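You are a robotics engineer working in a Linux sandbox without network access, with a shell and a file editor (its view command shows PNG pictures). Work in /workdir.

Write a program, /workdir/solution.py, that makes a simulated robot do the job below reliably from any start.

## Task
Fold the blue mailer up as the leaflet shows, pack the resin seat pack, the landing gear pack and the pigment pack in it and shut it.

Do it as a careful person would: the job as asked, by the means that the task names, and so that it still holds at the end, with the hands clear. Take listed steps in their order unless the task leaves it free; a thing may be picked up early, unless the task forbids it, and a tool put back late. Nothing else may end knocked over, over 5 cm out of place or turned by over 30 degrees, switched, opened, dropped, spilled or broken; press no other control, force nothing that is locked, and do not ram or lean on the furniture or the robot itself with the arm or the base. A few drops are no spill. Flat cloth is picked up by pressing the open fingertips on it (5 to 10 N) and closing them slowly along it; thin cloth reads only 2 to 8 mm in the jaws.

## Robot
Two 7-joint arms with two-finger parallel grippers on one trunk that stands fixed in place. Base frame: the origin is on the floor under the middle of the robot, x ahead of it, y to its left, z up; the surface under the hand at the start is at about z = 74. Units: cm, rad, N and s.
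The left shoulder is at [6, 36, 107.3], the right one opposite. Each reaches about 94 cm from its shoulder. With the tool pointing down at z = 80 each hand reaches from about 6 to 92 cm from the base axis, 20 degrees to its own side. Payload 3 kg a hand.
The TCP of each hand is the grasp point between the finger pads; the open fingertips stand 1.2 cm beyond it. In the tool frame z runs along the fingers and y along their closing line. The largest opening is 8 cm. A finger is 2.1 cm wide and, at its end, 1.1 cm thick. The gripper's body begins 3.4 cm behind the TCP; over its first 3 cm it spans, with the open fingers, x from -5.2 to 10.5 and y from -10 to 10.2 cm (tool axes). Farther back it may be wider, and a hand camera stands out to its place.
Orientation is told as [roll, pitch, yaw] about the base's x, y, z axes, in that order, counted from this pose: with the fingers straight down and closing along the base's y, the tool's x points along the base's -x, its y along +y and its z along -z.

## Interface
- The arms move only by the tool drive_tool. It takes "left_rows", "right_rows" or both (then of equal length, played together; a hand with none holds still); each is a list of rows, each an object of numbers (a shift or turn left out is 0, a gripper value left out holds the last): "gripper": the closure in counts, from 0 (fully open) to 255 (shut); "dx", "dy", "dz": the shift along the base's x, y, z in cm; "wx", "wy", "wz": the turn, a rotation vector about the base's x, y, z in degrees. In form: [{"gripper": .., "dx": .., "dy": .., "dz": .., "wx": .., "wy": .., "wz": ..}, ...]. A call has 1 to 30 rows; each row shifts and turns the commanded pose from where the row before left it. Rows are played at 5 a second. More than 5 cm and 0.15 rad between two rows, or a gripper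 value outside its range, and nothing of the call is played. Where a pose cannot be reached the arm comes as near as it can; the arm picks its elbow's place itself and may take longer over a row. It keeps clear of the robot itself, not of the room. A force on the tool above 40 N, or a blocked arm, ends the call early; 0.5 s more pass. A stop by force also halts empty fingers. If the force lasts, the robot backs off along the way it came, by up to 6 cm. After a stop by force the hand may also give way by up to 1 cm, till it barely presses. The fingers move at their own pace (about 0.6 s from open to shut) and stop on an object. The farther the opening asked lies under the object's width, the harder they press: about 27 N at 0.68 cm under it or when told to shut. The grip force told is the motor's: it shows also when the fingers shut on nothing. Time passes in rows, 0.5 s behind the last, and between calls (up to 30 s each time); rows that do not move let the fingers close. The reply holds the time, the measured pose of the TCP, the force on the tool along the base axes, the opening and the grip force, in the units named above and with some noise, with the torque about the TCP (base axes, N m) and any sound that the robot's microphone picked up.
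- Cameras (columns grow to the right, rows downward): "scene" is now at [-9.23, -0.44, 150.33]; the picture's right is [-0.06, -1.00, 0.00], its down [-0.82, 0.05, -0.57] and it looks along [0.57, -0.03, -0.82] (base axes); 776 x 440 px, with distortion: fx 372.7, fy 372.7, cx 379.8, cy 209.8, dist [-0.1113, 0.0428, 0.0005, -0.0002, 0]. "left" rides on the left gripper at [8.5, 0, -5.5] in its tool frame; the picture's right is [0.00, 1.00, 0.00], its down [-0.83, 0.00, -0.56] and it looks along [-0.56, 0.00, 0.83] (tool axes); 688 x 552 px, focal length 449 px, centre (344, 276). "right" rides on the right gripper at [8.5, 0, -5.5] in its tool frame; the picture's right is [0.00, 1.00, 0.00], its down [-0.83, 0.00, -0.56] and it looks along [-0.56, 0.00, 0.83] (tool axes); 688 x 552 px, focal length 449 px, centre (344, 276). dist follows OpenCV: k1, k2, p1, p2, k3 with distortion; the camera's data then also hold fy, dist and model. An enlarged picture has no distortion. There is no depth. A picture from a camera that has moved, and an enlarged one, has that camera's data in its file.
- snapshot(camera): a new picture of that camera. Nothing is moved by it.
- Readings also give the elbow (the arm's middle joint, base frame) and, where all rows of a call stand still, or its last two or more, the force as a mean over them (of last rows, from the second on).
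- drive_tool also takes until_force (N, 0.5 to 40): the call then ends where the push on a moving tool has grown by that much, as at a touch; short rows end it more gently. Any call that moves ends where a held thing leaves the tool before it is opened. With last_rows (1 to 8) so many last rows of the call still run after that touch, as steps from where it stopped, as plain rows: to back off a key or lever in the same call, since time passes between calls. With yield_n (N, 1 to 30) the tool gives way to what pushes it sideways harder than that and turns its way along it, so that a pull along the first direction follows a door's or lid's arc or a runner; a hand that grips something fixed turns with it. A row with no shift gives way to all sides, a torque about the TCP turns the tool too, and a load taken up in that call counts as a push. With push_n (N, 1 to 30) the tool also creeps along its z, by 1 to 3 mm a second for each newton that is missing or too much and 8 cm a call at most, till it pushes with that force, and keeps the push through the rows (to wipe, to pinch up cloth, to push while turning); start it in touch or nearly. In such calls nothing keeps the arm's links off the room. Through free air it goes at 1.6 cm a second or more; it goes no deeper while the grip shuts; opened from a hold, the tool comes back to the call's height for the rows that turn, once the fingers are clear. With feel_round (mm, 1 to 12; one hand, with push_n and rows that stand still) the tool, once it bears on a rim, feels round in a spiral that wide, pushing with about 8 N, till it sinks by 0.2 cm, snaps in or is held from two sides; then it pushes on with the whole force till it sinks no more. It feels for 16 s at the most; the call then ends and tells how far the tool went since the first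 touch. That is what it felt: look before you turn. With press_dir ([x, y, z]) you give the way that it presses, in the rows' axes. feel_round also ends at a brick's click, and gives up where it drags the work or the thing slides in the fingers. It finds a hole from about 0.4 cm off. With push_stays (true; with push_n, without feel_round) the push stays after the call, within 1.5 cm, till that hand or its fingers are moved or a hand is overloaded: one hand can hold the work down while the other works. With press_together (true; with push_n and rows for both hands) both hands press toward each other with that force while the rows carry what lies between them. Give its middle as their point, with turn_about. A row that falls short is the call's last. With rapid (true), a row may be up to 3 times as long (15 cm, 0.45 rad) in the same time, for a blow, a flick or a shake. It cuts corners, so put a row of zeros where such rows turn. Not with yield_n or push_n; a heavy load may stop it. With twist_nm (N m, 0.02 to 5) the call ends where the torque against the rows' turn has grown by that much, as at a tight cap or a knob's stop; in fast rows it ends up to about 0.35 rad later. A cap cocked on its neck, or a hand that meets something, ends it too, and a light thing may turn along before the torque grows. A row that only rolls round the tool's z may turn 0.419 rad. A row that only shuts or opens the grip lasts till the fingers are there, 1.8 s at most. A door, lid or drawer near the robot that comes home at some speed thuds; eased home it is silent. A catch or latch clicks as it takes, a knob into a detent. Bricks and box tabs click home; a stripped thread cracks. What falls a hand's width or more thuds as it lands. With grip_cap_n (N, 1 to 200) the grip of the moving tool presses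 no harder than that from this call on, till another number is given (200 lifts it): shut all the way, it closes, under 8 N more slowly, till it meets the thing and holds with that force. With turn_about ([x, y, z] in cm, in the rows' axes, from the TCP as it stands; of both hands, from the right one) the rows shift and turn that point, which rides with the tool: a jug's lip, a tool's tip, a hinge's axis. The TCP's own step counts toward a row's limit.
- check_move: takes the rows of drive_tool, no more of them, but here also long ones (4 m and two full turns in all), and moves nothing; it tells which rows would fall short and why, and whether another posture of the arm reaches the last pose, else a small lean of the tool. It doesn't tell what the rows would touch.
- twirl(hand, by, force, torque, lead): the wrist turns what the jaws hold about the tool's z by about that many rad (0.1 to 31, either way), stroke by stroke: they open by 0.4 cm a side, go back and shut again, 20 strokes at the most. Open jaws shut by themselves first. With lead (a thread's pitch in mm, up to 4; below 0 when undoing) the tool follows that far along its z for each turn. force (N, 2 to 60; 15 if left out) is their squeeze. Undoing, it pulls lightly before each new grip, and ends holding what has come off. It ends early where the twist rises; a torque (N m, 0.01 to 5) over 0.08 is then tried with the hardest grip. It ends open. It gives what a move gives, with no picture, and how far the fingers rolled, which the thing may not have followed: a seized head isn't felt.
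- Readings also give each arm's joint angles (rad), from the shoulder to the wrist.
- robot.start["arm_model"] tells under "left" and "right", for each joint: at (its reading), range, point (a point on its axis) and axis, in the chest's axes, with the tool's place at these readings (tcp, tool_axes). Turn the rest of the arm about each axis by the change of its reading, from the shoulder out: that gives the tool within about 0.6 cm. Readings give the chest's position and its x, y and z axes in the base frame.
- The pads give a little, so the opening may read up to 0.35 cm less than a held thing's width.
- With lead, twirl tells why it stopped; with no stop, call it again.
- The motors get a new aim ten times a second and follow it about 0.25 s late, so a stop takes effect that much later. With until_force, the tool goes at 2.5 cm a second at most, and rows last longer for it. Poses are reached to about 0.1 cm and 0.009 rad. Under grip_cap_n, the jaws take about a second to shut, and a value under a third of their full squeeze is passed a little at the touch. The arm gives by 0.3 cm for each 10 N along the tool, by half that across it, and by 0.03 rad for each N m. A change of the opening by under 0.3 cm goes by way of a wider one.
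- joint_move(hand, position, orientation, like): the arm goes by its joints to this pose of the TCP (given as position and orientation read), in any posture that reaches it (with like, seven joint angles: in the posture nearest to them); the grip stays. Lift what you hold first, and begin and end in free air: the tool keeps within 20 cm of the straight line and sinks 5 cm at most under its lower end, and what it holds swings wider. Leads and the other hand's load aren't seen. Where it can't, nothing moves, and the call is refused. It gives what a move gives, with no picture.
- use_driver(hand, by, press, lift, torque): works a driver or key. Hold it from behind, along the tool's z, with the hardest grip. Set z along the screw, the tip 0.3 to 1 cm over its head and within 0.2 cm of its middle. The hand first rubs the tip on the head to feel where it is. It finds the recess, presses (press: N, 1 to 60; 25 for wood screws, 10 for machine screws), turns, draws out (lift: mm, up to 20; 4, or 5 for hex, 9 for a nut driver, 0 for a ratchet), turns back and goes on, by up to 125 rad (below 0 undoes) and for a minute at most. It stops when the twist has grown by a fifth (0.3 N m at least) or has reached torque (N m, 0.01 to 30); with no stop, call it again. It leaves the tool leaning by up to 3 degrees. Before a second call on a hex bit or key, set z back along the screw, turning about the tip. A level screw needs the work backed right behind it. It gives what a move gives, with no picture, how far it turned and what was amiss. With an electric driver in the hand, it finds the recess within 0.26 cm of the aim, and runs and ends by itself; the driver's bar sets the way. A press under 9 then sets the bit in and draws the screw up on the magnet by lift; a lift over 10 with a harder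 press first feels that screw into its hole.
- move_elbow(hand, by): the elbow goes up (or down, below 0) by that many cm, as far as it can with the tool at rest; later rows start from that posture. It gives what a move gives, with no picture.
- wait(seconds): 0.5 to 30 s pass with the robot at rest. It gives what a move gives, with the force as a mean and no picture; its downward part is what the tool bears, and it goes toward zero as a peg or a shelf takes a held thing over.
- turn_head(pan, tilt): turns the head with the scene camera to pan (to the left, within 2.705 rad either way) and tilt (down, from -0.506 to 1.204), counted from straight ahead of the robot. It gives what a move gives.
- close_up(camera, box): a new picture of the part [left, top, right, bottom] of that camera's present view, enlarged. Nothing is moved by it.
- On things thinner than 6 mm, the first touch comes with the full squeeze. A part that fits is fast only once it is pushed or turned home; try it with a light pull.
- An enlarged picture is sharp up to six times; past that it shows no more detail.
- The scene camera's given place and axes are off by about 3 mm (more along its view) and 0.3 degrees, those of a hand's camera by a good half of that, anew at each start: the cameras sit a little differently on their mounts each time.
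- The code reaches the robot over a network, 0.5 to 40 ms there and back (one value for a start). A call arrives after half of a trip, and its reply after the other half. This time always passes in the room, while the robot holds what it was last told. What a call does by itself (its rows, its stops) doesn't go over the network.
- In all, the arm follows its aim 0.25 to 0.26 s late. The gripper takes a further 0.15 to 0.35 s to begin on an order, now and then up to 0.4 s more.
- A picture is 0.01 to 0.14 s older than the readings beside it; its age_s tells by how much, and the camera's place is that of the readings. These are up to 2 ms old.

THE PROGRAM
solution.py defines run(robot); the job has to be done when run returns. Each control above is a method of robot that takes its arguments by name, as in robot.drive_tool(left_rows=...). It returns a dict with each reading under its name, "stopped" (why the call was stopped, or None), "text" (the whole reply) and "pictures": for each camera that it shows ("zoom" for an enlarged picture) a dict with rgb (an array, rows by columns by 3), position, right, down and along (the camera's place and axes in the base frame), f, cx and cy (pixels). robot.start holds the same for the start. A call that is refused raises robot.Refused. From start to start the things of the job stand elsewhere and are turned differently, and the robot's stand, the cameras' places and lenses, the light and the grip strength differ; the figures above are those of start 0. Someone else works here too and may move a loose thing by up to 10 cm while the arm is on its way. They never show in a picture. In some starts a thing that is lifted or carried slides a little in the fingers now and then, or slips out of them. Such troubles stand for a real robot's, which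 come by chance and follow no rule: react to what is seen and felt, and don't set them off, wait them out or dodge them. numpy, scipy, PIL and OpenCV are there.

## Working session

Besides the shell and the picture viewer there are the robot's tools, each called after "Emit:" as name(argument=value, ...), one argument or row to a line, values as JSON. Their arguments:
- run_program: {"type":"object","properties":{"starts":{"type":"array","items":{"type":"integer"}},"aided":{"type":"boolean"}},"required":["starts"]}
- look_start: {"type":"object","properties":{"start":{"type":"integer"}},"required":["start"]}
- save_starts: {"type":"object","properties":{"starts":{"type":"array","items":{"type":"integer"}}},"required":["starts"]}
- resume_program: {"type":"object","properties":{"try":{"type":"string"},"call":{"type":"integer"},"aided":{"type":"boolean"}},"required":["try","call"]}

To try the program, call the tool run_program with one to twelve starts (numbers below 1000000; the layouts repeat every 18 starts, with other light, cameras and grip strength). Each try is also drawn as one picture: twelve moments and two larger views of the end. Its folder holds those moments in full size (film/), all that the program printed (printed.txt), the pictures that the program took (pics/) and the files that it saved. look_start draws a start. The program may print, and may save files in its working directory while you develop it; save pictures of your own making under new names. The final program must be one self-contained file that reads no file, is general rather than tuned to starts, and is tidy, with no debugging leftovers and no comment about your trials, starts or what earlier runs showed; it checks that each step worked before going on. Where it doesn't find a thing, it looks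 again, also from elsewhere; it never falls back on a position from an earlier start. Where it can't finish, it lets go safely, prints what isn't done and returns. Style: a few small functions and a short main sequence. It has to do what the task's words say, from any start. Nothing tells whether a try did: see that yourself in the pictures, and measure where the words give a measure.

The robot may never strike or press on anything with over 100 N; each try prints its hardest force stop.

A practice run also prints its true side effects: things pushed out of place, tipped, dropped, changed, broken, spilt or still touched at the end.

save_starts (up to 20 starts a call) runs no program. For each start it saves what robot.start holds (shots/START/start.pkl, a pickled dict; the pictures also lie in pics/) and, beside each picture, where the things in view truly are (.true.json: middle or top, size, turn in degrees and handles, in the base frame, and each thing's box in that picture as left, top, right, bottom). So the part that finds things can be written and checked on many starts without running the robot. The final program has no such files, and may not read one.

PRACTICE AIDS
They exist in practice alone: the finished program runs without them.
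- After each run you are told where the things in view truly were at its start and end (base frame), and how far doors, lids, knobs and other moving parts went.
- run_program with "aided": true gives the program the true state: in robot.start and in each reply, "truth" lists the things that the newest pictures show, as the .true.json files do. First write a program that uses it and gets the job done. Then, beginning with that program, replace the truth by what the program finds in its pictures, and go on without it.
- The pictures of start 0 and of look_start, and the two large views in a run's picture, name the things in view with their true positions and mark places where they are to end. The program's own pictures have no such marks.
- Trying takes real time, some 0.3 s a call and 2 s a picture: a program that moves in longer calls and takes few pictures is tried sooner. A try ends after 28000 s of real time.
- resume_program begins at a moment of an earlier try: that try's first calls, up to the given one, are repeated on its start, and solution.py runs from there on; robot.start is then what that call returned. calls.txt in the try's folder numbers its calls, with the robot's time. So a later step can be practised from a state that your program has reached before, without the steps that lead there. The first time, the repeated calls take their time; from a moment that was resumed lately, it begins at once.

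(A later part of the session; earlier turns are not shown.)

Emit:
run_program(
  starts=[10,29,31,33,34,35,24,26],
  aided=true,
)

```text
start 10: the program ran to its end; ended at 838 s after 494 calls; force stops 0; side effects: none; picture: runs/103_start10/film.png
truly, at the start (base frame, cm): blue mailer middle [53.7, 10.1, 74.1], turned -76.0 degrees; resin seat pack middle [72.4, -33.8, 75.2], turned -159.0 degrees; blue mailer inside top [54.1, 10.2, 74.3], turned -76.0 degrees; landing gear pack middle [69.5, -27.3, 75.2], turned -156.0 degrees; pigment pack middle [66.5, -20.7, 75.2], turned -153.0 degrees; blue mailer left back ear middle [58.6, 23.4, 74.1], turned to 0.0 degrees (shut 90.0, open 0.0); blue mailer back wall middle [61.5, 12.0, 74.1], turned to -0.0 degrees (shut 90.0, open 0.0); blue mailer left lid wing middle [66.6, 24.4, 74.1], turned to 0.0 degrees (shut 90.0, open 0.0); blue mailer lid middle [69.2, 13.9, 74.1], turned to -0.0 degrees (shut 90.0, open 0.0); blue mailer left outer wall middle [50.7, 22.5, 74.1], turned to -0.0 degrees (shut 90.0, open 0.0); blue mailer left wall top middle [49.9, 25.7, 74.1], turned to -0.0 degrees (shut 90.0, open 0.0); blue mailer left inner wall middle [49.2, 28.7, 74.1], turned to 0.0 degrees (shut 90.0, open 0.0); blue mailer tuck flap middle [76.5, 15.7, 74.1], turned to -0.0 degrees (shut 90.0, open 0.0); blue mailer left front ear middle [43.2, 19.7, 74.1], turned to -0.0 degrees (shut 90.0, open 0.0); blue mailer front wall middle [45.9, 8.2, 74.1], turned to -0.0 degrees (shut 90.0, open 0.0); blue mailer right back ear middle [64.2, 0.6, 74.1], turned to 0.0 degrees (shut 90.0, open 0.0)
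truly, at the end (base frame, cm): blue mailer middle [51.8, 29.7, 74.1], turned -97.0 degrees; blue mailer left wall top middle [52.9, 39.1, 80.0], turned to 82.8 degrees (shut 90.0, open 0.0); blue mailer left outer wall middle [53.0, 39.4, 77.1], turned to 89.6 degrees (shut 90.0, open 0.0); blue mailer left inner wall middle [52.9, 38.7, 77.2], turned to 96.5 degrees (shut 90.0, open 0.0); blue mailer lid middle [51.8, 29.7, 79.7], turned to 91.4 degrees (shut 90.0, open 0.0); blue mailer front wall middle [46.6, 30.3, 77.0], turned to 89.0 degrees (shut 90.0, open 0.0); blue mailer tuck flap middle [46.9, 30.3, 76.9], turned to 88.2 degrees (shut 90.0, open 0.0); blue mailer back wall middle [56.8, 29.0, 77.1], turned to 91.3 degrees (shut 90.0, open 0.0); spares tray middle [69.5, -27.2, 74.4], turned -156.0 degrees; blue mailer right wall top middle [50.6, 20.2, 80.0], turned to 82.7 degrees (shut 90.0, open 0.0); blue mailer right lid wing middle [50.8, 21.2, 77.6], turned to 94.8 degrees (shut 90.0, open 0.0); blue mailer right inner wall middle [50.7, 20.6, 77.2], turned to 96.6 degrees (shut 90.0, open 0.0); blue mailer right outer wall middle [50.6, 19.9, 77.1], turned to 89.6 degrees (shut 90.0, open 0.0)
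truly, parts that move: blue mailer left back ear turns from 90 (shut) to 0 (open) degrees: 0 at the start, -27.4 to 171.9 on the way, 89.5 at the end; blue mailer back wall turns from 90 (shut) to 0 (open) degrees: -0 at the start, -0.2 to 147.5 on the way, 91.3 at the end; blue mailer left lid wing turns from 90 (shut) to 0 (open) degrees: 0 at the start, -4.3 to 172 on the way, 94 at the end; blue mailer lid turns from 90 (shut) to 0 (open) degrees: -0 at the start, -10.7 to 91.4 on the way, 91.4 at the end; blue mailer left outer wall turns from 90 (shut) to 0 (open) degrees: -0 at the start, -0.1 to 90.4 on the way, 89.6 at the end; blue mailer left wall top turns from 90 (shut) to 0 (open) degrees: -0 at the start, -0 to 90.1 on the way, 82.8 at the end; blue mailer left inner wall turns from 90 (shut) to 0 (open) degrees: 0 at the start, 0 to 104.9 on the way, 96.5 at the end; blue mailer tuck flap turns from 90 (shut) to 0 (open) degrees: -0 at the start, -0 to 116.9 on the way, 88.2 at the end
The mailer is folded, packed and shut.

start 29: the program ran to its end; ended at 549 s after 311 calls; force stops 0; side effects: none; picture: runs/103_start29/film.png
truly, at the start (base frame, cm): blue mailer middle [62.0, 10.9, 74.1], turned -70.0 degrees; resin seat pack middle [56.9, -34.4, 75.2], turned 116.0 degrees; blue mailer inside top [62.4, 11.1, 74.3], turned -70.0 degrees; landing gear pack middle [63.2, -30.9, 75.2], turned 119.0 degrees; pigment pack middle [69.5, -27.4, 75.2], turned 122.0 degrees; blue mailer left outer wall middle [57.6, 22.9, 74.1], turned to -0.0 degrees (shut 90.0, open 0.0); blue mailer left front ear middle [50.5, 19.2, 74.1], turned to -0.0 degrees (shut 90.0, open 0.0); blue mailer front wall middle [54.5, 8.2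, 74.1], turned to 0.0 degrees (shut 90.0, open 0.0); blue mailer left wall top middle [56.5, 25.9, 74.1], turned to -0.0 degrees (shut 90.0, open 0.0); blue mailer left back ear middle [65.4, 24.7, 74.1], turned to 0.0 degrees (shut 90.0, open 0.0); blue mailer back wall middle [69.6, 13.7, 74.1], turned to -0.0 degrees (shut 90.0, open 0.0); blue mailer left inner wall middle [55.4, 28.9, 74.1], turned to -0.0 degrees (shut 90.0, open 0.0); blue mailer left lid wing middle [73.3, 26.6, 74.1], turned to 0.0 degrees (shut 90.0, open 0.0); blue mailer lid middle [77.0, 16.5, 74.1], turned to -0.0 degrees (shut 90.0, open 0.0); blue mailer right front ear middle [58.6, -2.8, 74.1], turned to -0.0 degrees (shut 90.0, open 0.0); blue mailer right outer wall middle [66.4, -1.0, 74.1], turned to -0.0 degrees (shut 90.0, open 0.0)
truly, at the end (base frame, cm): blue mailer middle [52.8, 31.3, 74.1], turned -86.0 degrees; resin seat pack middle [56.9, -34.4, 75.2], turned 116.0 degrees; blue mailer inside top [53.2, 31.3, 74.3], turned -86.0 degrees; landing gear pack middle [63.2, -30.9, 75.2], turned 119.0 degrees; pigment pack middle [69.5, -27.4, 75.2], turned 122.0 degrees; blue mailer left lid wing middle [58.4, 42.6, 84.9], turned to 0.4 degrees (shut 90.0, open 0.0); blue mailer tuck flap middle [60.2, 31.9, 92.3], turned to 1.2 degrees (shut 90.0, open 0.0); blue mailer left wall top middle [52.1, 40.8, 80.0], turned to 85.7 degrees (shut 90.0, open 0.0); blue mailer left outer wall middle [52.1, 41.1, 77.1], turned to 89.5 degrees (shut 90.0, open 0.0); blue mailer left inner wall middle [52.1, 40.4, 77.2], turned to 93.5 degrees (shut 90.0, open 0.0); blue mailer lid middle [59.3, 31.8, 84.9], turned to -1.1 degrees (shut 90.0, open 0.0); blue mailer front wall middle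 [47.7, 30.9, 77.0], turned to 89.8 degrees (shut 90.0, open 0.0); blue mailer back wall middle [58.3, 31.7, 77.0], turned to 83.5 degrees (shut 90.0, open 0.0); spares tray middle [63.2, -30.9, 74.4], turned 119.0 degrees; blue mailer right lid wing middle [60.1, 21.0, 84.9], turned to -1.0 degrees (shut 90.0, open 0.0); blue mailer right wall top middle [53.5, 21.8, 80.0], turned to 87.9 degrees (shut 90.0, open 0.0)
truly, parts that move: blue mailer left outer wall turns from 90 (shut) to 0 (open) degrees: -0 at the start, -0.1 to 90.3 on the way, 89.5 at the end; blue mailer left front ear turns from 90 (shut) to 0 (open) degrees: -0 at the start, -24.9 to 172 on the way, 89.4 at the end; blue mailer front wall turns from 90 (shut) to 0 (open) degrees: 0 at the start, -9.1 to 145.3 on the way, 89.8 at the end; blue mailer left wall top turns from 90 (shut) to 0 (open) degrees: -0 at the start, -0 to 93.4 on the way, 85.7 at the end; blue mailer left back ear turns from 90 (shut) to 0 (open) degrees: 0 at the start, -33.8 to 172 on the way, 89.8 at the end; blue mailer back wall turns from 90 (shut) to 0 (open) degrees: -0 at the start, -0.2 to 149.5 on the way, 83.5 at the end; blue mailer left inner wall turns from 90 (shut) to 0 (open) degrees: -0 at the start, -0 to 109.7 on the way, 93.5 at the end; blue mailer left lid wing turns from 90 (shut) to 0 (open) degrees: 0 at the start, -2.8 to 0.5 on the way, 0.4 at the end
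Trouble: the right hand fell short of its pose
Trouble: the right side is half rolled and cannot be taken up again
Trouble: the right side is half rolled and cannot be taken up again
Trouble: the right side is half rolled and cannot be taken up again
Not done: form the right side, pack the resin seat pack, pack the landing gear pack, pack the pigment pack, fold the flap, fold the left wing, fold the right wing, shut the lid

start 31: the program ran to its end; ended at 541 s after 309 calls; force stops 0; side effects: none; picture: runs/103_start31/film.png
truly, at the start (base frame, cm): blue mailer middle [53.3, 16.5, 74.1], turned -83.0 degrees; resin seat pack middle [51.8, -32.4, 75.2], turned 169.0 degrees; blue mailer inside top [53.7, 16.6, 74.3], turned -83.0 degrees; landing gear pack middle [52.7, -25.3, 75.2], turned 172.0 degrees; pigment pack middle [53.7, -18.1, 75.2], turned 175.0 degrees; blue mailer back wall middle [61.3, 17.5, 74.1], turned to -0.0 degrees (shut 90.0, open 0.0); blue mailer lid middle [69.1, 18.6, 74.1], turned to -0.0 degrees (shut 90.0, open 0.0); blue mailer right back ear middle [62.7, 5.9, 74.1], turned to 0.0 degrees (shut 90.0, open 0.0); spares tray middle [52.7, -25.3, 74.4], turned 172.0 degrees; blue mailer right outer wall middle [55.0, 3.9, 74.1], turned to -0.0 degrees (shut 90.0, open 0.0); blue mailer left back ear middle [59.6, 29.2, 74.1], turned to 0.0 degrees (shut 90.0, open 0.0); blue mailer front wall middle [45.4, 15.5, 74.1], turned to 0.0 degrees (shut 90.0, open 0.0); blue mailer right lid wing middle [70.6, 7.9, 74.1], turned to 0.0 degrees (shut 90.0, open 0.0); blue mailer left outer wall middle [51.7, 29.1, 74.1], turned to -0.0 degrees (shut 90.0, open 0.0); blue mailer left lid wing middle [67.8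, 29.3, 74.1], turned to 0.0 degrees (shut 90.0, open 0.0); blue mailer right wall top middle [55.4, 0.6, 74.1], turned to -0.0 degrees (shut 90.0, open 0.0)
truly, at the end (base frame, cm): blue mailer middle [48.4, 31.1, 74.1], turned -86.0 degrees; resin seat pack middle [51.8, -32.4, 75.2], turned 169.0 degrees; blue mailer inside top [48.8, 31.1, 74.3], turned -86.0 degrees; landing gear pack middle [52.7, -25.3, 75.2], turned 172.0 degrees; pigment pack middle [53.7, -18.1, 75.2], turned 175.0 degrees; blue mailer left lid wing middle [54.1, 42.3, 84.9], turned to 0.3 degrees (shut 90.0, open 0.0); blue mailer tuck flap middle [55.8, 31.6, 92.3], turned to 1.2 degrees (shut 90.0, open 0.0); blue mailer left wall top middle [47.7, 40.6, 80.0], turned to 85.8 degrees (shut 90.0, open 0.0); blue mailer lid middle [54.8, 31.6, 84.9], turned to -1.0 degrees (shut 90.0, open 0.0); blue mailer left outer wall middle [47.7, 40.9, 77.1], turned to 89.5 degrees (shut 90.0, open 0.0); blue mailer left inner wall middle [47.7, 40.2, 77.2], turned to 93.5 degrees (shut 90.0, open 0.0); spares tray middle [52.7, -25.3, 74.4], turned 172.0 degrees; blue mailer back wall middle [53.8, 31.5, 77.0], turned to 83.4 degrees (shut 90.0, open 0.0); blue mailer front wall middle [43.2, 30.7, 77.0], turned to 89.3 degrees (shut 90.0, open 0.0); blue mailer right lid wing middle [55.6, 20.8, 84.9], turned to -1.1 degrees (shut 90.0, open 0.0); blue mailer right wall top middle [49.0, 21.6, 80.0], turned to 87.2 degrees (shut 90.0, open 0.0)
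truly, parts that move: blue mailer back wall turns from 90 (shut) to 0 (open) degrees: -0 at the start, -0.2 to 149.9 on the way, 83.4 at the end; blue mailer lid turns from 90 (shut) to 0 (open) degrees: -0 at the start, -10 to 9.3 on the way, -1 at the end; blue mailer right back ear turns from 90 (shut) to 0 (open) degrees: 0 at the start, -35.5 to 160.3 on the way, 89.4 at the end; blue mailer right outer wall turns from 90 (shut) to 0 (open) degrees: -0 at the start, -1.6 to 90.3 on the way, 89.5 at the end; blue mailer left back ear turns from 90 (shut) to 0 (open) degrees: 0 at the start, -35.5 to 171.9 on the way, 89.8 at the end; blue mailer front wall turns from 90 (shut) to 0 (open) degrees: 0 at the start, -9.3 to 146.3 on the way, 89.3 at the end; blue mailer right lid wing turns from 90 (shut) to 0 (open) degrees: 0 at the start, -12.3 to 0.1 on the way, -1.1 at the end; blue mailer left outer wall turns from 90 (shut) to 0 (open) degrees: -0 at the start, -0.1 to 90.4 on the way, 89.5 at the end
Trouble: the right hand fell short of its pose
Trouble: the right side is half rolled and cannot be taken up again
Trouble: the right side is half rolled and cannot be taken up again
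Trouble: the right side is half rolled and cannot be taken up again
Not done: form the right side, pack the resin seat pack, pack the landing gear pack, pack the pigment pack, fold the flap, fold the left wing, fold the right wing, shut the lid

start 33: the program ran to its end; ended at 560 s after 317 calls; force stops 0; side effects: none; picture: runs/103_start33/film.png
truly, at the start (base frame, cm): blue mailer middle [62.5, 12.3, 74.1], turned -87.0 degrees; resin seat pack middle [56.3, -24.8, 75.2], turned 94.0 degrees; blue mailer inside top [62.9, 12.3, 74.3], turned -87.0 degrees; landing gear pack middle [63.5, -23.9, 75.2], turned 97.0 degrees; pigment pack middle [70.6, -23.0, 75.2], turned 100.0 degrees; blue mailer front wall middle [54.5, 11.8, 74.1], turned to 0.0 degrees (shut 90.0, open 0.0); blue mailer left front ear middle [54.0, 23.6, 74.1], turned to -0.0 degrees (shut 90.0, open 0.0); blue mailer right front ear middle [55.3, 0.1, 74.1], turned to -0.0 degrees (shut 90.0, open 0.0); blue mailer left outer wall middle [61.9, 25.0, 74.1], turned to -0.0 degrees (shut 90.0, open 0.0); spares tray middle [63.5, -23.9, 74.4], turned 97.0 degrees; blue mailer right outer wall middle [63.2, -0.5, 74.1], turned to -0.0 degrees (shut 90.0, open 0.0); blue mailer back wall middle [70.6, 12.7, 74.1], turned to -0.0 degrees (shut 90.0, open 0.0); blue mailer left wall top middle [61.7, 28.2, 74.1], turned to -0.0 degrees (shut 90.0, open 0.0); blue mailer right wall top middle [63.4, -3.7, 74.1], turned to -0.0 degrees (shut 90.0, open 0.0); blue mailer left back ear middle [69.8, 24.4, 74.1], turned to 0.0 degrees (shut 90.0, open 0.0); blue mailer left inner wall middle [61.6, 31.4, 74.1], turned to -0.0 degrees (shut 90.0, open 0.0)
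truly, at the end (base frame, cm): blue mailer middle [57.8, 31.2, 74.1], turned -86.0 degrees; resin seat pack middle [56.3, -24.8, 75.2], turned 94.0 degrees; blue mailer inside top [58.2, 31.2, 74.3], turned -86.0 degrees; landing gear pack middle [63.5, -23.9, 75.2], turned 97.0 degrees; pigment pack middle [70.6, -23.0, 75.2], turned 100.0 degrees; blue mailer left lid wing middle [63.5, 42.5, 84.9], turned to 0.1 degrees (shut 90.0, open 0.0); blue mailer left wall top middle [57.1, 40.7, 80.0], turned to 86.2 degrees (shut 90.0, open 0.0); blue mailer tuck flap middle [65.2, 31.7, 92.3], turned to 1.2 degrees (shut 90.0, open 0.0); blue mailer left outer wall middle [57.1, 41.1, 77.1], turned to 89.5 degrees (shut 90.0, open 0.0); blue mailer left inner wall middle [57.1, 40.3, 77.2], turned to 93.1 degrees (shut 90.0, open 0.0); blue mailer lid middle [64.2, 31.7, 84.9], turned to -1.2 degrees (shut 90.0, open 0.0); blue mailer front wall middle [52.6, 30.9, 77.0], turned to 89.2 degrees (shut 90.0, open 0.0); spares tray middle [63.5, -23.9, 74.4], turned 97.0 degrees; blue mailer back wall middle [63.3, 31.6, 77.0], turned to 83.5 degrees (shut 90.0, open 0.0); blue mailer right lid wing middle [65.0, 20.9, 84.9], turned to -1.0 degrees (shut 90.0, open 0.0); blue mailer right wall top middle [58.5, 21.7, 80.0], turned to 88.5 degrees (shut 90.0, open 0.0)
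truly, parts that move: blue mailer front wall turns from 90 (shut) to 0 (open) degrees: 0 at the start, -8.1 to 142 on the way, 89.2 at the end; blue mailer left front ear turns from 90 (shut) to 0 (open) degrees: -0 at the start, -15.8 to 172 on the way, 89.4 at the end; blue mailer right front ear turns from 90 (shut) to 0 (open) degrees: -0 at the start, -15.8 to 172 on the way, 89.4 at the end; blue mailer left outer wall turns from 90 (shut) to 0 (open) degrees: -0 at the start, -0 to 90.5 on the way, 89.5 at the end; blue mailer right outer wall turns from 90 (shut) to 0 (open) degrees: -0 at the start, -0.8 to 90 on the way, 89.5 at the end; blue mailer back wall turns from 90 (shut) to 0 (open) degrees: -0 at the start, -0.2 to 148.5 on the way, 83.5 at the end; blue mailer left wall top turns from 90 (shut) to 0 (open) degrees: -0 at the start, -0 to 92.1 on the way, 86.2 at the end; blue mailer right wall top turns from 90 (shut) to 0 (open) degrees: -0 at the start, -0.4 to 89.4 on the way, 88.5 at the end
Trouble: the right hand fell short of its pose
Trouble: the right hand fell short of its pose
Trouble: the right side is half rolled and cannot be taken up again
Trouble: the right side is half rolled and cannot be taken up again
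Not done: form the right side, pack the resin seat pack, pack the landing gear pack, pack the pigment pack, fold the flap, fold the left wing, fold the right wing, shut the lid

start 34: the program ran to its end; ended at 854 s after 495 calls; force stops 0; side effects: none; picture: runs/103_start34/film.png
truly, at the start (base frame, cm): blue mailer middle [64.8, 13.0, 74.1], turned -53.0 degrees; resin seat pack middle [60.7, -15.0, 75.2], turned 65.0 degrees; blue mailer inside top [65.1, 13.3, 74.3], turned -53.0 degrees; landing gear pack middle [67.3, -17.7, 75.2], turned 68.0 degrees; pigment pack middle [74.0, -20.4, 75.2], turned 71.0 degrees; blue mailer left front ear middle [51.4, 17.7, 74.1], turned to -0.0 degrees (shut 90.0, open 0.0); blue mailer left outer wall middle [57.1, 23.3, 74.1], turned to -0.0 degrees (shut 90.0, open 0.0); blue mailer left wall top middle [55.2, 25.9, 74.1], turned to -0.0 degrees (shut 90.0, open 0.0); blue mailer left inner wall middle [53.3, 28.4, 74.1], turned to -0.0 degrees (shut 90.0, open 0.0); blue mailer front wall middle [58.3, 8.3, 74.1], turned to 0.0 degrees (shut 90.0, open 0.0); spares tray middle [67.3, -17.7, 74.4], turned 68.0 degrees; blue mailer left back ear middle [64.1, 27.2, 74.1], turned to 0.0 degrees (shut 90.0, open 0.0); blue mailer back wall middle [71.2, 17.9, 74.1], turned to -0.0 degrees (shut 90.0, open 0.0); blue mailer right front ear middle [65.4, -1.1, 74.1], turned to -0.0 degrees (shut 90.0, open 0.0); blue mailer left lid wing middle [71.1, 31.3, 74.1], turned to 0.0 degrees (shut 90.0, open 0.0); blue mailer right outer wall middle [72.4, 2.8, 74.1], turned to -0.0 degrees (shut 90.0, open 0.0)
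truly, at the end (base frame, cm): blue mailer middle [52.0, 29.9, 74.1], turned -97.0 degrees; blue mailer left wall top middle [53.2, 39.3, 80.0], turned to 85.5 degrees (shut 90.0, open 0.0); blue mailer left outer wall middle [53.2, 39.7, 77.1], turned to 89.5 degrees (shut 90.0, open 0.0); blue mailer left inner wall middle [53.1, 38.9, 77.2], turned to 93.8 degrees (shut 90.0, open 0.0); blue mailer lid middle [52.0, 29.9, 79.7], turned to 91.3 degrees (shut 90.0, open 0.0); blue mailer front wall middle [46.8, 30.6, 77.0], turned to 89.0 degrees (shut 90.0, open 0.0); blue mailer tuck flap middle [47.1, 30.5, 76.9], turned to 88.2 degrees (shut 90.0, open 0.0); blue mailer back wall middle [57.0, 29.2, 77.1], turned to 91.3 degrees (shut 90.0, open 0.0); spares tray middle [67.3, -17.7, 74.4], turned 68.0 degrees; blue mailer right wall top middle [50.7, 20.4, 80.0], turned to 86.7 degrees (shut 90.0, open 0.0); blue mailer right lid wing middle [50.9, 21.4, 77.6], turned to 93.7 degrees (shut 90.0, open 0.0); blue mailer right inner wall middle [50.8, 20.8, 77.2], turned to 92.6 degrees (shut 90.0, open 0.0); blue mailer right outer wall middle [50.7, 20.1, 77.1], turned to 89.5 degrees (shut 90.0, open 0.0)
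truly, parts that move: blue mailer left front ear turns from 90 (shut) to 0 (open) degrees: -0 at the start, -24.1 to 172 on the way, 89.5 at the end; blue mailer left outer wall turns from 90 (shut) to 0 (open) degrees: -0 at the start, -0 to 90.4 on the way, 89.5 at the end; blue mailer left wall top turns from 90 (shut) to 0 (open) degrees: -0 at the start, -0 to 94.1 on the way, 85.5 at the end; blue mailer left inner wall turns from 90 (shut) to 0 (open) degrees: -0 at the start, -0 to 109.6 on the way, 93.8 at the end; blue mailer front wall turns from 90 (shut) to 0 (open) degrees: 0 at the start, -8.3 to 145 on the way, 89 at the end; blue mailer left back ear turns from 90 (shut) to 0 (open) degrees: 0 at the start, -24.2 to 172 on the way, 90 at the end; blue mailer back wall turns from 90 (shut) to 0 (open) degrees: -0 at the start, -0.2 to 146.4 on the way, 91.3 at the end; blue mailer right front ear turns from 90 (shut) to 0 (open) degrees: -0 at the start, -24.1 to 172 on the way, 89.4 at the end
The mailer is folded, packed and shut.

start 35: the program ran to its end; ended at 531 s after 306 calls; force stops 0; side effects: none; picture: runs/103_start35/film.png
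truly, at the start (base frame, cm): blue mailer middle [59.2, 12.9, 74.1], turned -61.0 degrees; resin seat pack middle [59.9, -29.9, 75.2], turned 139.0 degrees; blue mailer inside top [59.6, 13.1, 74.3], turned -61.0 degrees; landing gear pack middle [64.3, -24.3, 75.2], turned 142.0 degrees; pigment pack middle [68.8, -18.6, 75.2], turned 145.0 degrees; blue mailer front wall middle [52.2, 9.0, 74.1], turned to 0.0 degrees (shut 90.0, open 0.0); blue mailer left front ear middle [46.7, 19.4, 74.1], turned to -0.0 degrees (shut 90.0, open 0.0); blue mailer left outer wall middle [53.1, 24.0, 74.1], turned to -0.0 degrees (shut 90.0, open 0.0); spares tray middle [64.3, -24.3, 74.4], turned 142.0 degrees; blue mailer left wall top middle [51.6, 26.9, 74.1], turned to -0.0 degrees (shut 90.0, open 0.0); blue mailer back wall middle [66.3, 16.7, 74.1], turned to -0.0 degrees (shut 90.0, open 0.0); blue mailer left back ear middle [60.5, 27.0, 74.1], turned to 0.0 degrees (shut 90.0, open 0.0); blue mailer left inner wall middle [50.1, 29.6, 74.1], turned to -0.0 degrees (shut 90.0, open 0.0); blue mailer right front ear middle [57.9, -1.2, 74.1], turned to -0.0 degrees (shut 90.0, open 0.0); blue mailer right outer wall middle [65.4, 1.7, 74.1], turned to -0.0 degrees (shut 90.0, open 0.0); blue mailer right back ear middle [71.8, 6.4, 74.1], turned to 0.0 degrees (shut 90.0, open 0.0)
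truly, at the end (base frame, cm): blue mailer middle [48.2, 31.3, 74.1], turned -86.0 degrees; resin seat pack middle [59.9, -29.9, 75.2], turned 139.0 degrees; blue mailer inside top [48.6, 31.3, 74.3], turned -86.0 degrees; landing gear pack middle [64.3, -24.3, 75.2], turned 142.0 degrees; pigment pack middle [68.8, -18.6, 75.2], turned 145.0 degrees; blue mailer left lid wing middle [53.9, 42.5, 84.9], turned to -1.0 degrees (shut 90.0, open 0.0); blue mailer tuck flap middle [55.6, 31.8, 92.3], turned to 1.3 degrees (shut 90.0, open 0.0); blue mailer left wall top middle [47.5, 40.8, 80.0], turned to 85.7 degrees (shut 90.0, open 0.0); blue mailer lid middle [54.7, 31.7, 84.9], turned to -1.0 degrees (shut 90.0, open 0.0); blue mailer left outer wall middle [47.5, 41.1, 77.1], turned to 89.5 degrees (shut 90.0, open 0.0); blue mailer left inner wall middle [47.6, 40.4, 77.2], turned to 93.6 degrees (shut 90.0, open 0.0); blue mailer back wall middle [53.7, 31.7, 77.0], turned to 83.4 degrees (shut 90.0, open 0.0); blue mailer front wall middle [43.0, 30.9, 77.0], turned to 89.1 degrees (shut 90.0, open 0.0); spares tray middle [64.3, -24.3, 74.4], turned 142.0 degrees; blue mailer right lid wing middle [55.5, 20.9, 84.9], turned to -1.0 degrees (shut 90.0, open 0.0); blue mailer right wall top middle [48.9, 21.8, 80.0], turned to 87.0 degrees (shut 90.0, open 0.0)
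truly, parts that move: blue mailer front wall turns from 90 (shut) to 0 (open) degrees: 0 at the start, -7.6 to 145.7 on the way, 89.1 at the end; blue mailer left front ear turns from 90 (shut) to 0 (open) degrees: -0 at the start, -26.1 to 172 on the way, 89.4 at the end; blue mailer left outer wall turns from 90 (shut) to 0 (open) degrees: -0 at the start, -0.1 to 90.4 on the way, 89.5 at the end; blue mailer left wall top turns from 90 (shut) to 0 (open) degrees: -0 at the start, -0 to 92.7 on the way, 85.7 at the end; blue mailer back wall turns from 90 (shut) to 0 (open) degrees: -0 at the start, -0.2 to 148.3 on the way, 83.4 at the end; blue mailer left back ear turns from 90 (shut) to 0 (open) degrees: 0 at the start, -28.5 to 172 on the way, 89.8 at the end; blue mailer left inner wall turns from 90 (shut) to 0 (open) degrees: -0 at the start, -0 to 101.3 on the way, 93.6 at the end; blue mailer right front ear turns from 90 (shut) to 0 (open) degrees: -0 at the start, -26.1 to 172 on the way, 89.4 at the end
Trouble: the right hand fell short of its pose
Trouble: the right side is half rolled and cannot be taken up again
Trouble: the right side is half rolled and cannot be taken up again
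Trouble: the right side is half rolled and cannot be taken up again
Not done: form the right side, pack the resin seat pack, pack the landing gear pack, pack the pigment pack, fold the flap, fold the left wing, fold the right wing, shut the lid

start 24: the program ran to its end; ended at 847 s after 494 calls; force stops 0; side effects: none; picture: runs/103_start24/film.png
truly, at the start (base frame, cm): blue mailer middle [53.0, 13.5, 74.1], turned -98.0 degrees; resin seat pack middle [50.9, -25.8, 75.2], turned 133.0 degrees; blue mailer inside top [53.4, 13.4, 74.3], turned -98.0 degrees; landing gear pack middle [55.9, -20.6, 75.2], turned 136.0 degrees; pigment pack middle [60.9, -15.4, 75.2], turned 139.0 degrees; blue mailer back wall middle [61.0, 12.4, 74.1], turned to -0.0 degrees (shut 90.0, open 0.0); spares tray middle [55.9, -20.6, 74.4], turned 136.0 degrees; blue mailer left back ear middle [62.4, 24.1, 74.1], turned to 0.0 degrees (shut 90.0, open 0.0); blue mailer lid middle [68.8, 11.4, 74.1], turned to -0.0 degrees (shut 90.0, open 0.0); blue mailer left lid wing middle [70.3, 22.1, 74.1], turned to 0.0 degrees (shut 90.0, open 0.0); blue mailer left outer wall middle [54.7, 26.1, 74.1], turned to -0.0 degrees (shut 90.0, open 0.0); blue mailer left wall top middle [55.1, 29.3, 74.1], turned to -0.0 degrees (shut 90.0, open 0.0); blue mailer right back ear middle [59.3, 0.8, 74.1], turned to 0.0 degrees (shut 90.0, open 0.0); blue mailer front wall middle [45.1, 14.6, 74.1], turned to 0.0 degrees (shut 90.0, open 0.0); blue mailer tuck flap middle [76.3, 10.4, 74.1], turned to -0.0 degrees (shut 90.0, open 0.0); blue mailer left inner wall middle [55.5, 32.5, 74.1], turned to -0.0 degrees (shut 90.0, open 0.0)
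truly, at the end (base frame, cm): blue mailer middle [48.4, 30.0, 74.1], turned -98.0 degrees; blue mailer left wall top middle [49.7, 39.4, 80.0], turned to 82.7 degrees (shut 90.0, open 0.0); blue mailer left outer wall middle [49.8, 39.7, 77.1], turned to 89.6 degrees (shut 90.0, open 0.0); blue mailer left inner wall middle [49.7, 39.0, 77.2], turned to 96.6 degrees (shut 90.0, open 0.0); blue mailer lid middle [48.4, 29.9, 79.7], turned to 91.3 degrees (shut 90.0, open 0.0); spares tray middle [55.9, -20.6, 74.4], turned 136.0 degrees; blue mailer front wall middle [43.3, 30.7, 77.0], turned to 89.0 degrees (shut 90.0, open 0.0); blue mailer tuck flap middle [43.6, 30.6, 76.9], turned to 88.2 degrees (shut 90.0, open 0.0); blue mailer back wall middle [53.5, 29.3, 77.1], turned to 91.3 degrees (shut 90.0, open 0.0); blue mailer right wall top middle [47.1, 20.5, 80.0], turned to 84.9 degrees (shut 90.0, open 0.0); blue mailer right lid wing middle [47.3, 21.4, 77.6], turned to 93.3 degrees (shut 90.0, open 0.0); blue mailer right inner wall middle [47.2, 20.9, 77.2], turned to 94.4 degrees (shut 90.0, open 0.0); blue mailer right outer wall middle [47.1, 20.2, 77.1], turned to 89.5 degrees (shut 90.0, open 0.0)
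truly, parts that move: blue mailer back wall turns from 90 (shut) to 0 (open) degrees: -0 at the start, -0.7 to 148.1 on the way, 91.3 at the end; blue mailer left back ear turns from 90 (shut) to 0 (open) degrees: 0 at the start, -27.8 to 172 on the way, 89.5 at the end; blue mailer lid turns from 90 (shut) to 0 (open) degrees: -0 at the start, -10.6 to 91.4 on the way, 91.3 at the end; blue mailer left lid wing turns from 90 (shut) to 0 (open) degrees: 0 at the start, -3.9 to 172 on the way, 93.4 at the end; blue mailer left outer wall turns from 90 (shut) to 0 (open) degrees: -0 at the start, -0.1 to 90.4 on the way, 89.6 at the end; blue mailer left wall top turns from 90 (shut) to 0 (open) degrees: -0 at the start, -0 to 91.5 on the way, 82.7 at the end; blue mailer right back ear turns from 90 (shut) to 0 (open) degrees: 0 at the start, -27.8 to 162.7 on the way, 89.5 at the end; blue mailer front wall turns from 90 (shut) to 0 (open) degrees: 0 at the start, -7.5 to 146.8 on the way, 89 at the end
The mailer is folded, packed and shut.

start 26: the program ran to its end; ended at 542 s after 303 calls; force stops 0; side effects: none; picture: runs/103_start26/film.png
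truly, at the start (base frame, cm): blue mailer middle [61.4, 19.6, 74.1], turned -102.0 degrees; resin seat pack middle [60.3, -16.3, 75.2], turned 57.0 degrees; blue mailer inside top [61.8, 19.5, 74.3], turned -102.0 degrees; landing gear pack middle [66.6, -19.9, 75.2], turned 60.0 degrees; pigment pack middle [72.8, -23.6, 75.2], turned 63.0 degrees; blue mailer front wall middle [53.5, 21.3, 74.1], turned to 0.0 degrees (shut 90.0, open 0.0); blue mailer right front ear middle [51.2, 9.8, 74.1], turned to -0.0 degrees (shut 90.0, open 0.0); blue mailer left front ear middle [56.1, 32.8, 74.1], turned to -0.0 degrees (shut 90.0, open 0.0); blue mailer right outer wall middle [58.7, 7.2, 74.1], turned to -0.0 degrees (shut 90.0, open 0.0); spares tray middle [66.6, -19.9, 74.4], turned 60.0 degrees; blue mailer left outer wall middle [64.1, 32.1, 74.1], turned to -0.0 degrees (shut 90.0, open 0.0); blue mailer right wall top middle [58.0, 4.0, 74.1], turned to -0.0 degrees (shut 90.0, open 0.0); blue mailer back wall middle [69.3, 17.9, 74.1], turned to -0.0 degrees (shut 90.0, open 0.0); blue mailer left wall top middle [64.8, 35.2, 74.1], turned to -0.0 degrees (shut 90.0, open 0.0); blue mailer right inner wall middle [57.3, 0.9, 74.1], turned to -0.0 degrees (shut 90.0, open 0.0); blue mailer right back ear middle [66.6, 6.5, 74.1], turned to 0.0 degrees (shut 90.0, open 0.0)
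truly, at the end (base frame, cm): blue mailer middle [57.7, 31.2, 74.1], turned -86.0 degrees; resin seat pack middle [60.3, -16.3, 75.2], turned 57.0 degrees; blue mailer inside top [58.1, 31.3, 74.3], turned -86.0 degrees; landing gear pack middle [66.6, -19.9, 75.2], turned 60.0 degrees; pigment pack middle [72.8, -23.6, 75.2], turned 63.0 degrees; blue mailer left lid wing middle [63.4, 42.5, 84.9], turned to -0.4 degrees (shut 90.0, open 0.0); blue mailer left wall top middle [57.1, 40.7, 80.0], turned to 80.1 degrees (shut 90.0, open 0.0); blue mailer tuck flap middle [65.1, 31.8, 92.3], turned to 1.3 degrees (shut 90.0, open 0.0); blue mailer left outer wall middle [57.0, 41.1, 77.1], turned to 89.6 degrees (shut 90.0, open 0.0); blue mailer left inner wall middle [57.1, 40.3, 77.2], turned to 99.1 degrees (shut 90.0, open 0.0); blue mailer lid middle [64.2, 31.7, 84.9], turned to -1.0 degrees (shut 90.0, open 0.0); blue mailer front wall middle [52.6, 30.9, 77.0], turned to 89.0 degrees (shut 90.0, open 0.0); blue mailer back wall middle [63.2, 31.6, 77.0], turned to 83.5 degrees (shut 90.0, open 0.0); spares tray middle [66.6, -19.9, 74.4], turned 60.0 degrees; blue mailer right lid wing middle [65.0, 20.9, 84.9], turned to -1.1 degrees (shut 90.0, open 0.0); blue mailer right wall top middle [58.4, 21.7, 80.0], turned to 88.3 degrees (shut 90.0, open 0.0)
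truly, parts that move: blue mailer front wall turns from 90 (shut) to 0 (open) degrees: 0 at the start, -9.1 to 143.5 on the way, 89 at the end; blue mailer right front ear turns from 90 (shut) to 0 (open) degrees: -0 at the start, -19.9 to 172 on the way, 89.4 at the end; blue mailer left front ear turns from 90 (shut) to 0 (open) degrees: -0 at the start, -19.9 to 172 on the way, 89.4 at the end; blue mailer right outer wall turns from 90 (shut) to 0 (open) degrees: -0 at the start, -0.6 to 90.4 on the way, 89.5 at the end; blue mailer left outer wall turns from 90 (shut) to 0 (open) degrees: -0 at the start, -0 to 90.3 on the way, 89.6 at the end; blue mailer right wall top turns from 90 (shut) to 0 (open) degrees: -0 at the start, -0.5 to 88.7 on the way, 88.3 at the end; blue mailer back wall turns from 90 (shut) to 0 (open) degrees: -0 at the start, -0.2 to 147 on the way, 83.5 at the end; blue mailer left wall top turns from 90 (shut) to 0 (open) degrees: -0 at the start, -0 to 88.2 on the way, 80.1 at the end
Trouble: the right hand fell short of its pose
Trouble: the right side is half rolled and cannot be taken up again
Trouble: the right side is half rolled and cannot be taken up again
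Trouble: the right side is half rolled and cannot be taken up again
Not done: form the right side, pack the resin seat pack, pack the landing gear pack, pack the pigment pack, fold the flap, fold the left wing, fold the right wing, shut the lid
```

```bash
cd /workdir; ls; ls runs | tail -20; wc -l dev/*.py
```

```text
__pycache__
dev
old
pics
runs
sheet.py
shots
solution.py
start0
094_start4
094_start5
094_start6
094_start9
095_start10
096_start10
097_start10
098_start10
099_start10
100_start10
101_start6
102_start6
103_start10
103_start24
103_start26
103_start29
103_start31
103_start33
103_start34
103_start35
     8 dev/c1.py
    11 dev/c2.py
     8 dev/c3.py
     7 dev/c4.py
     7 dev/c5.py
     6 dev/c6.py
    68 dev/chk.py
   232 dev/core.py
    66 dev/dbg.py
    98 dev/dry.py
    24 dev/e1.py
    35 dev/e2.py
    33 dev/e3.py
    28 dev/e4.py
    35 dev/e5.py
    41 dev/e6.py
    20 dev/e7.py
   181 dev/fold.py
   107 dev/geo.py
    38 dev/kin.py
    59 dev/lib.py
    66 dev/lid.py
    19 dev/m1.py
    14 dev/m2.py
    21 dev/m3.py
    18 dev/m4.py
    22 dev/m5.py
    12 dev/m6.py
    12 dev/m7.py
    20 dev/m8.py
    48 dev/m9.py
   216 dev/main.py
     6 dev/q.py
     8 dev/s.py
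   246 dev/see.py
     5 dev/states.py
     6 dev/t.py
    12 dev/top.py
    24 dev/view.py
    14 dev/x1.py
    18 dev/x2.py
  1919 total
```

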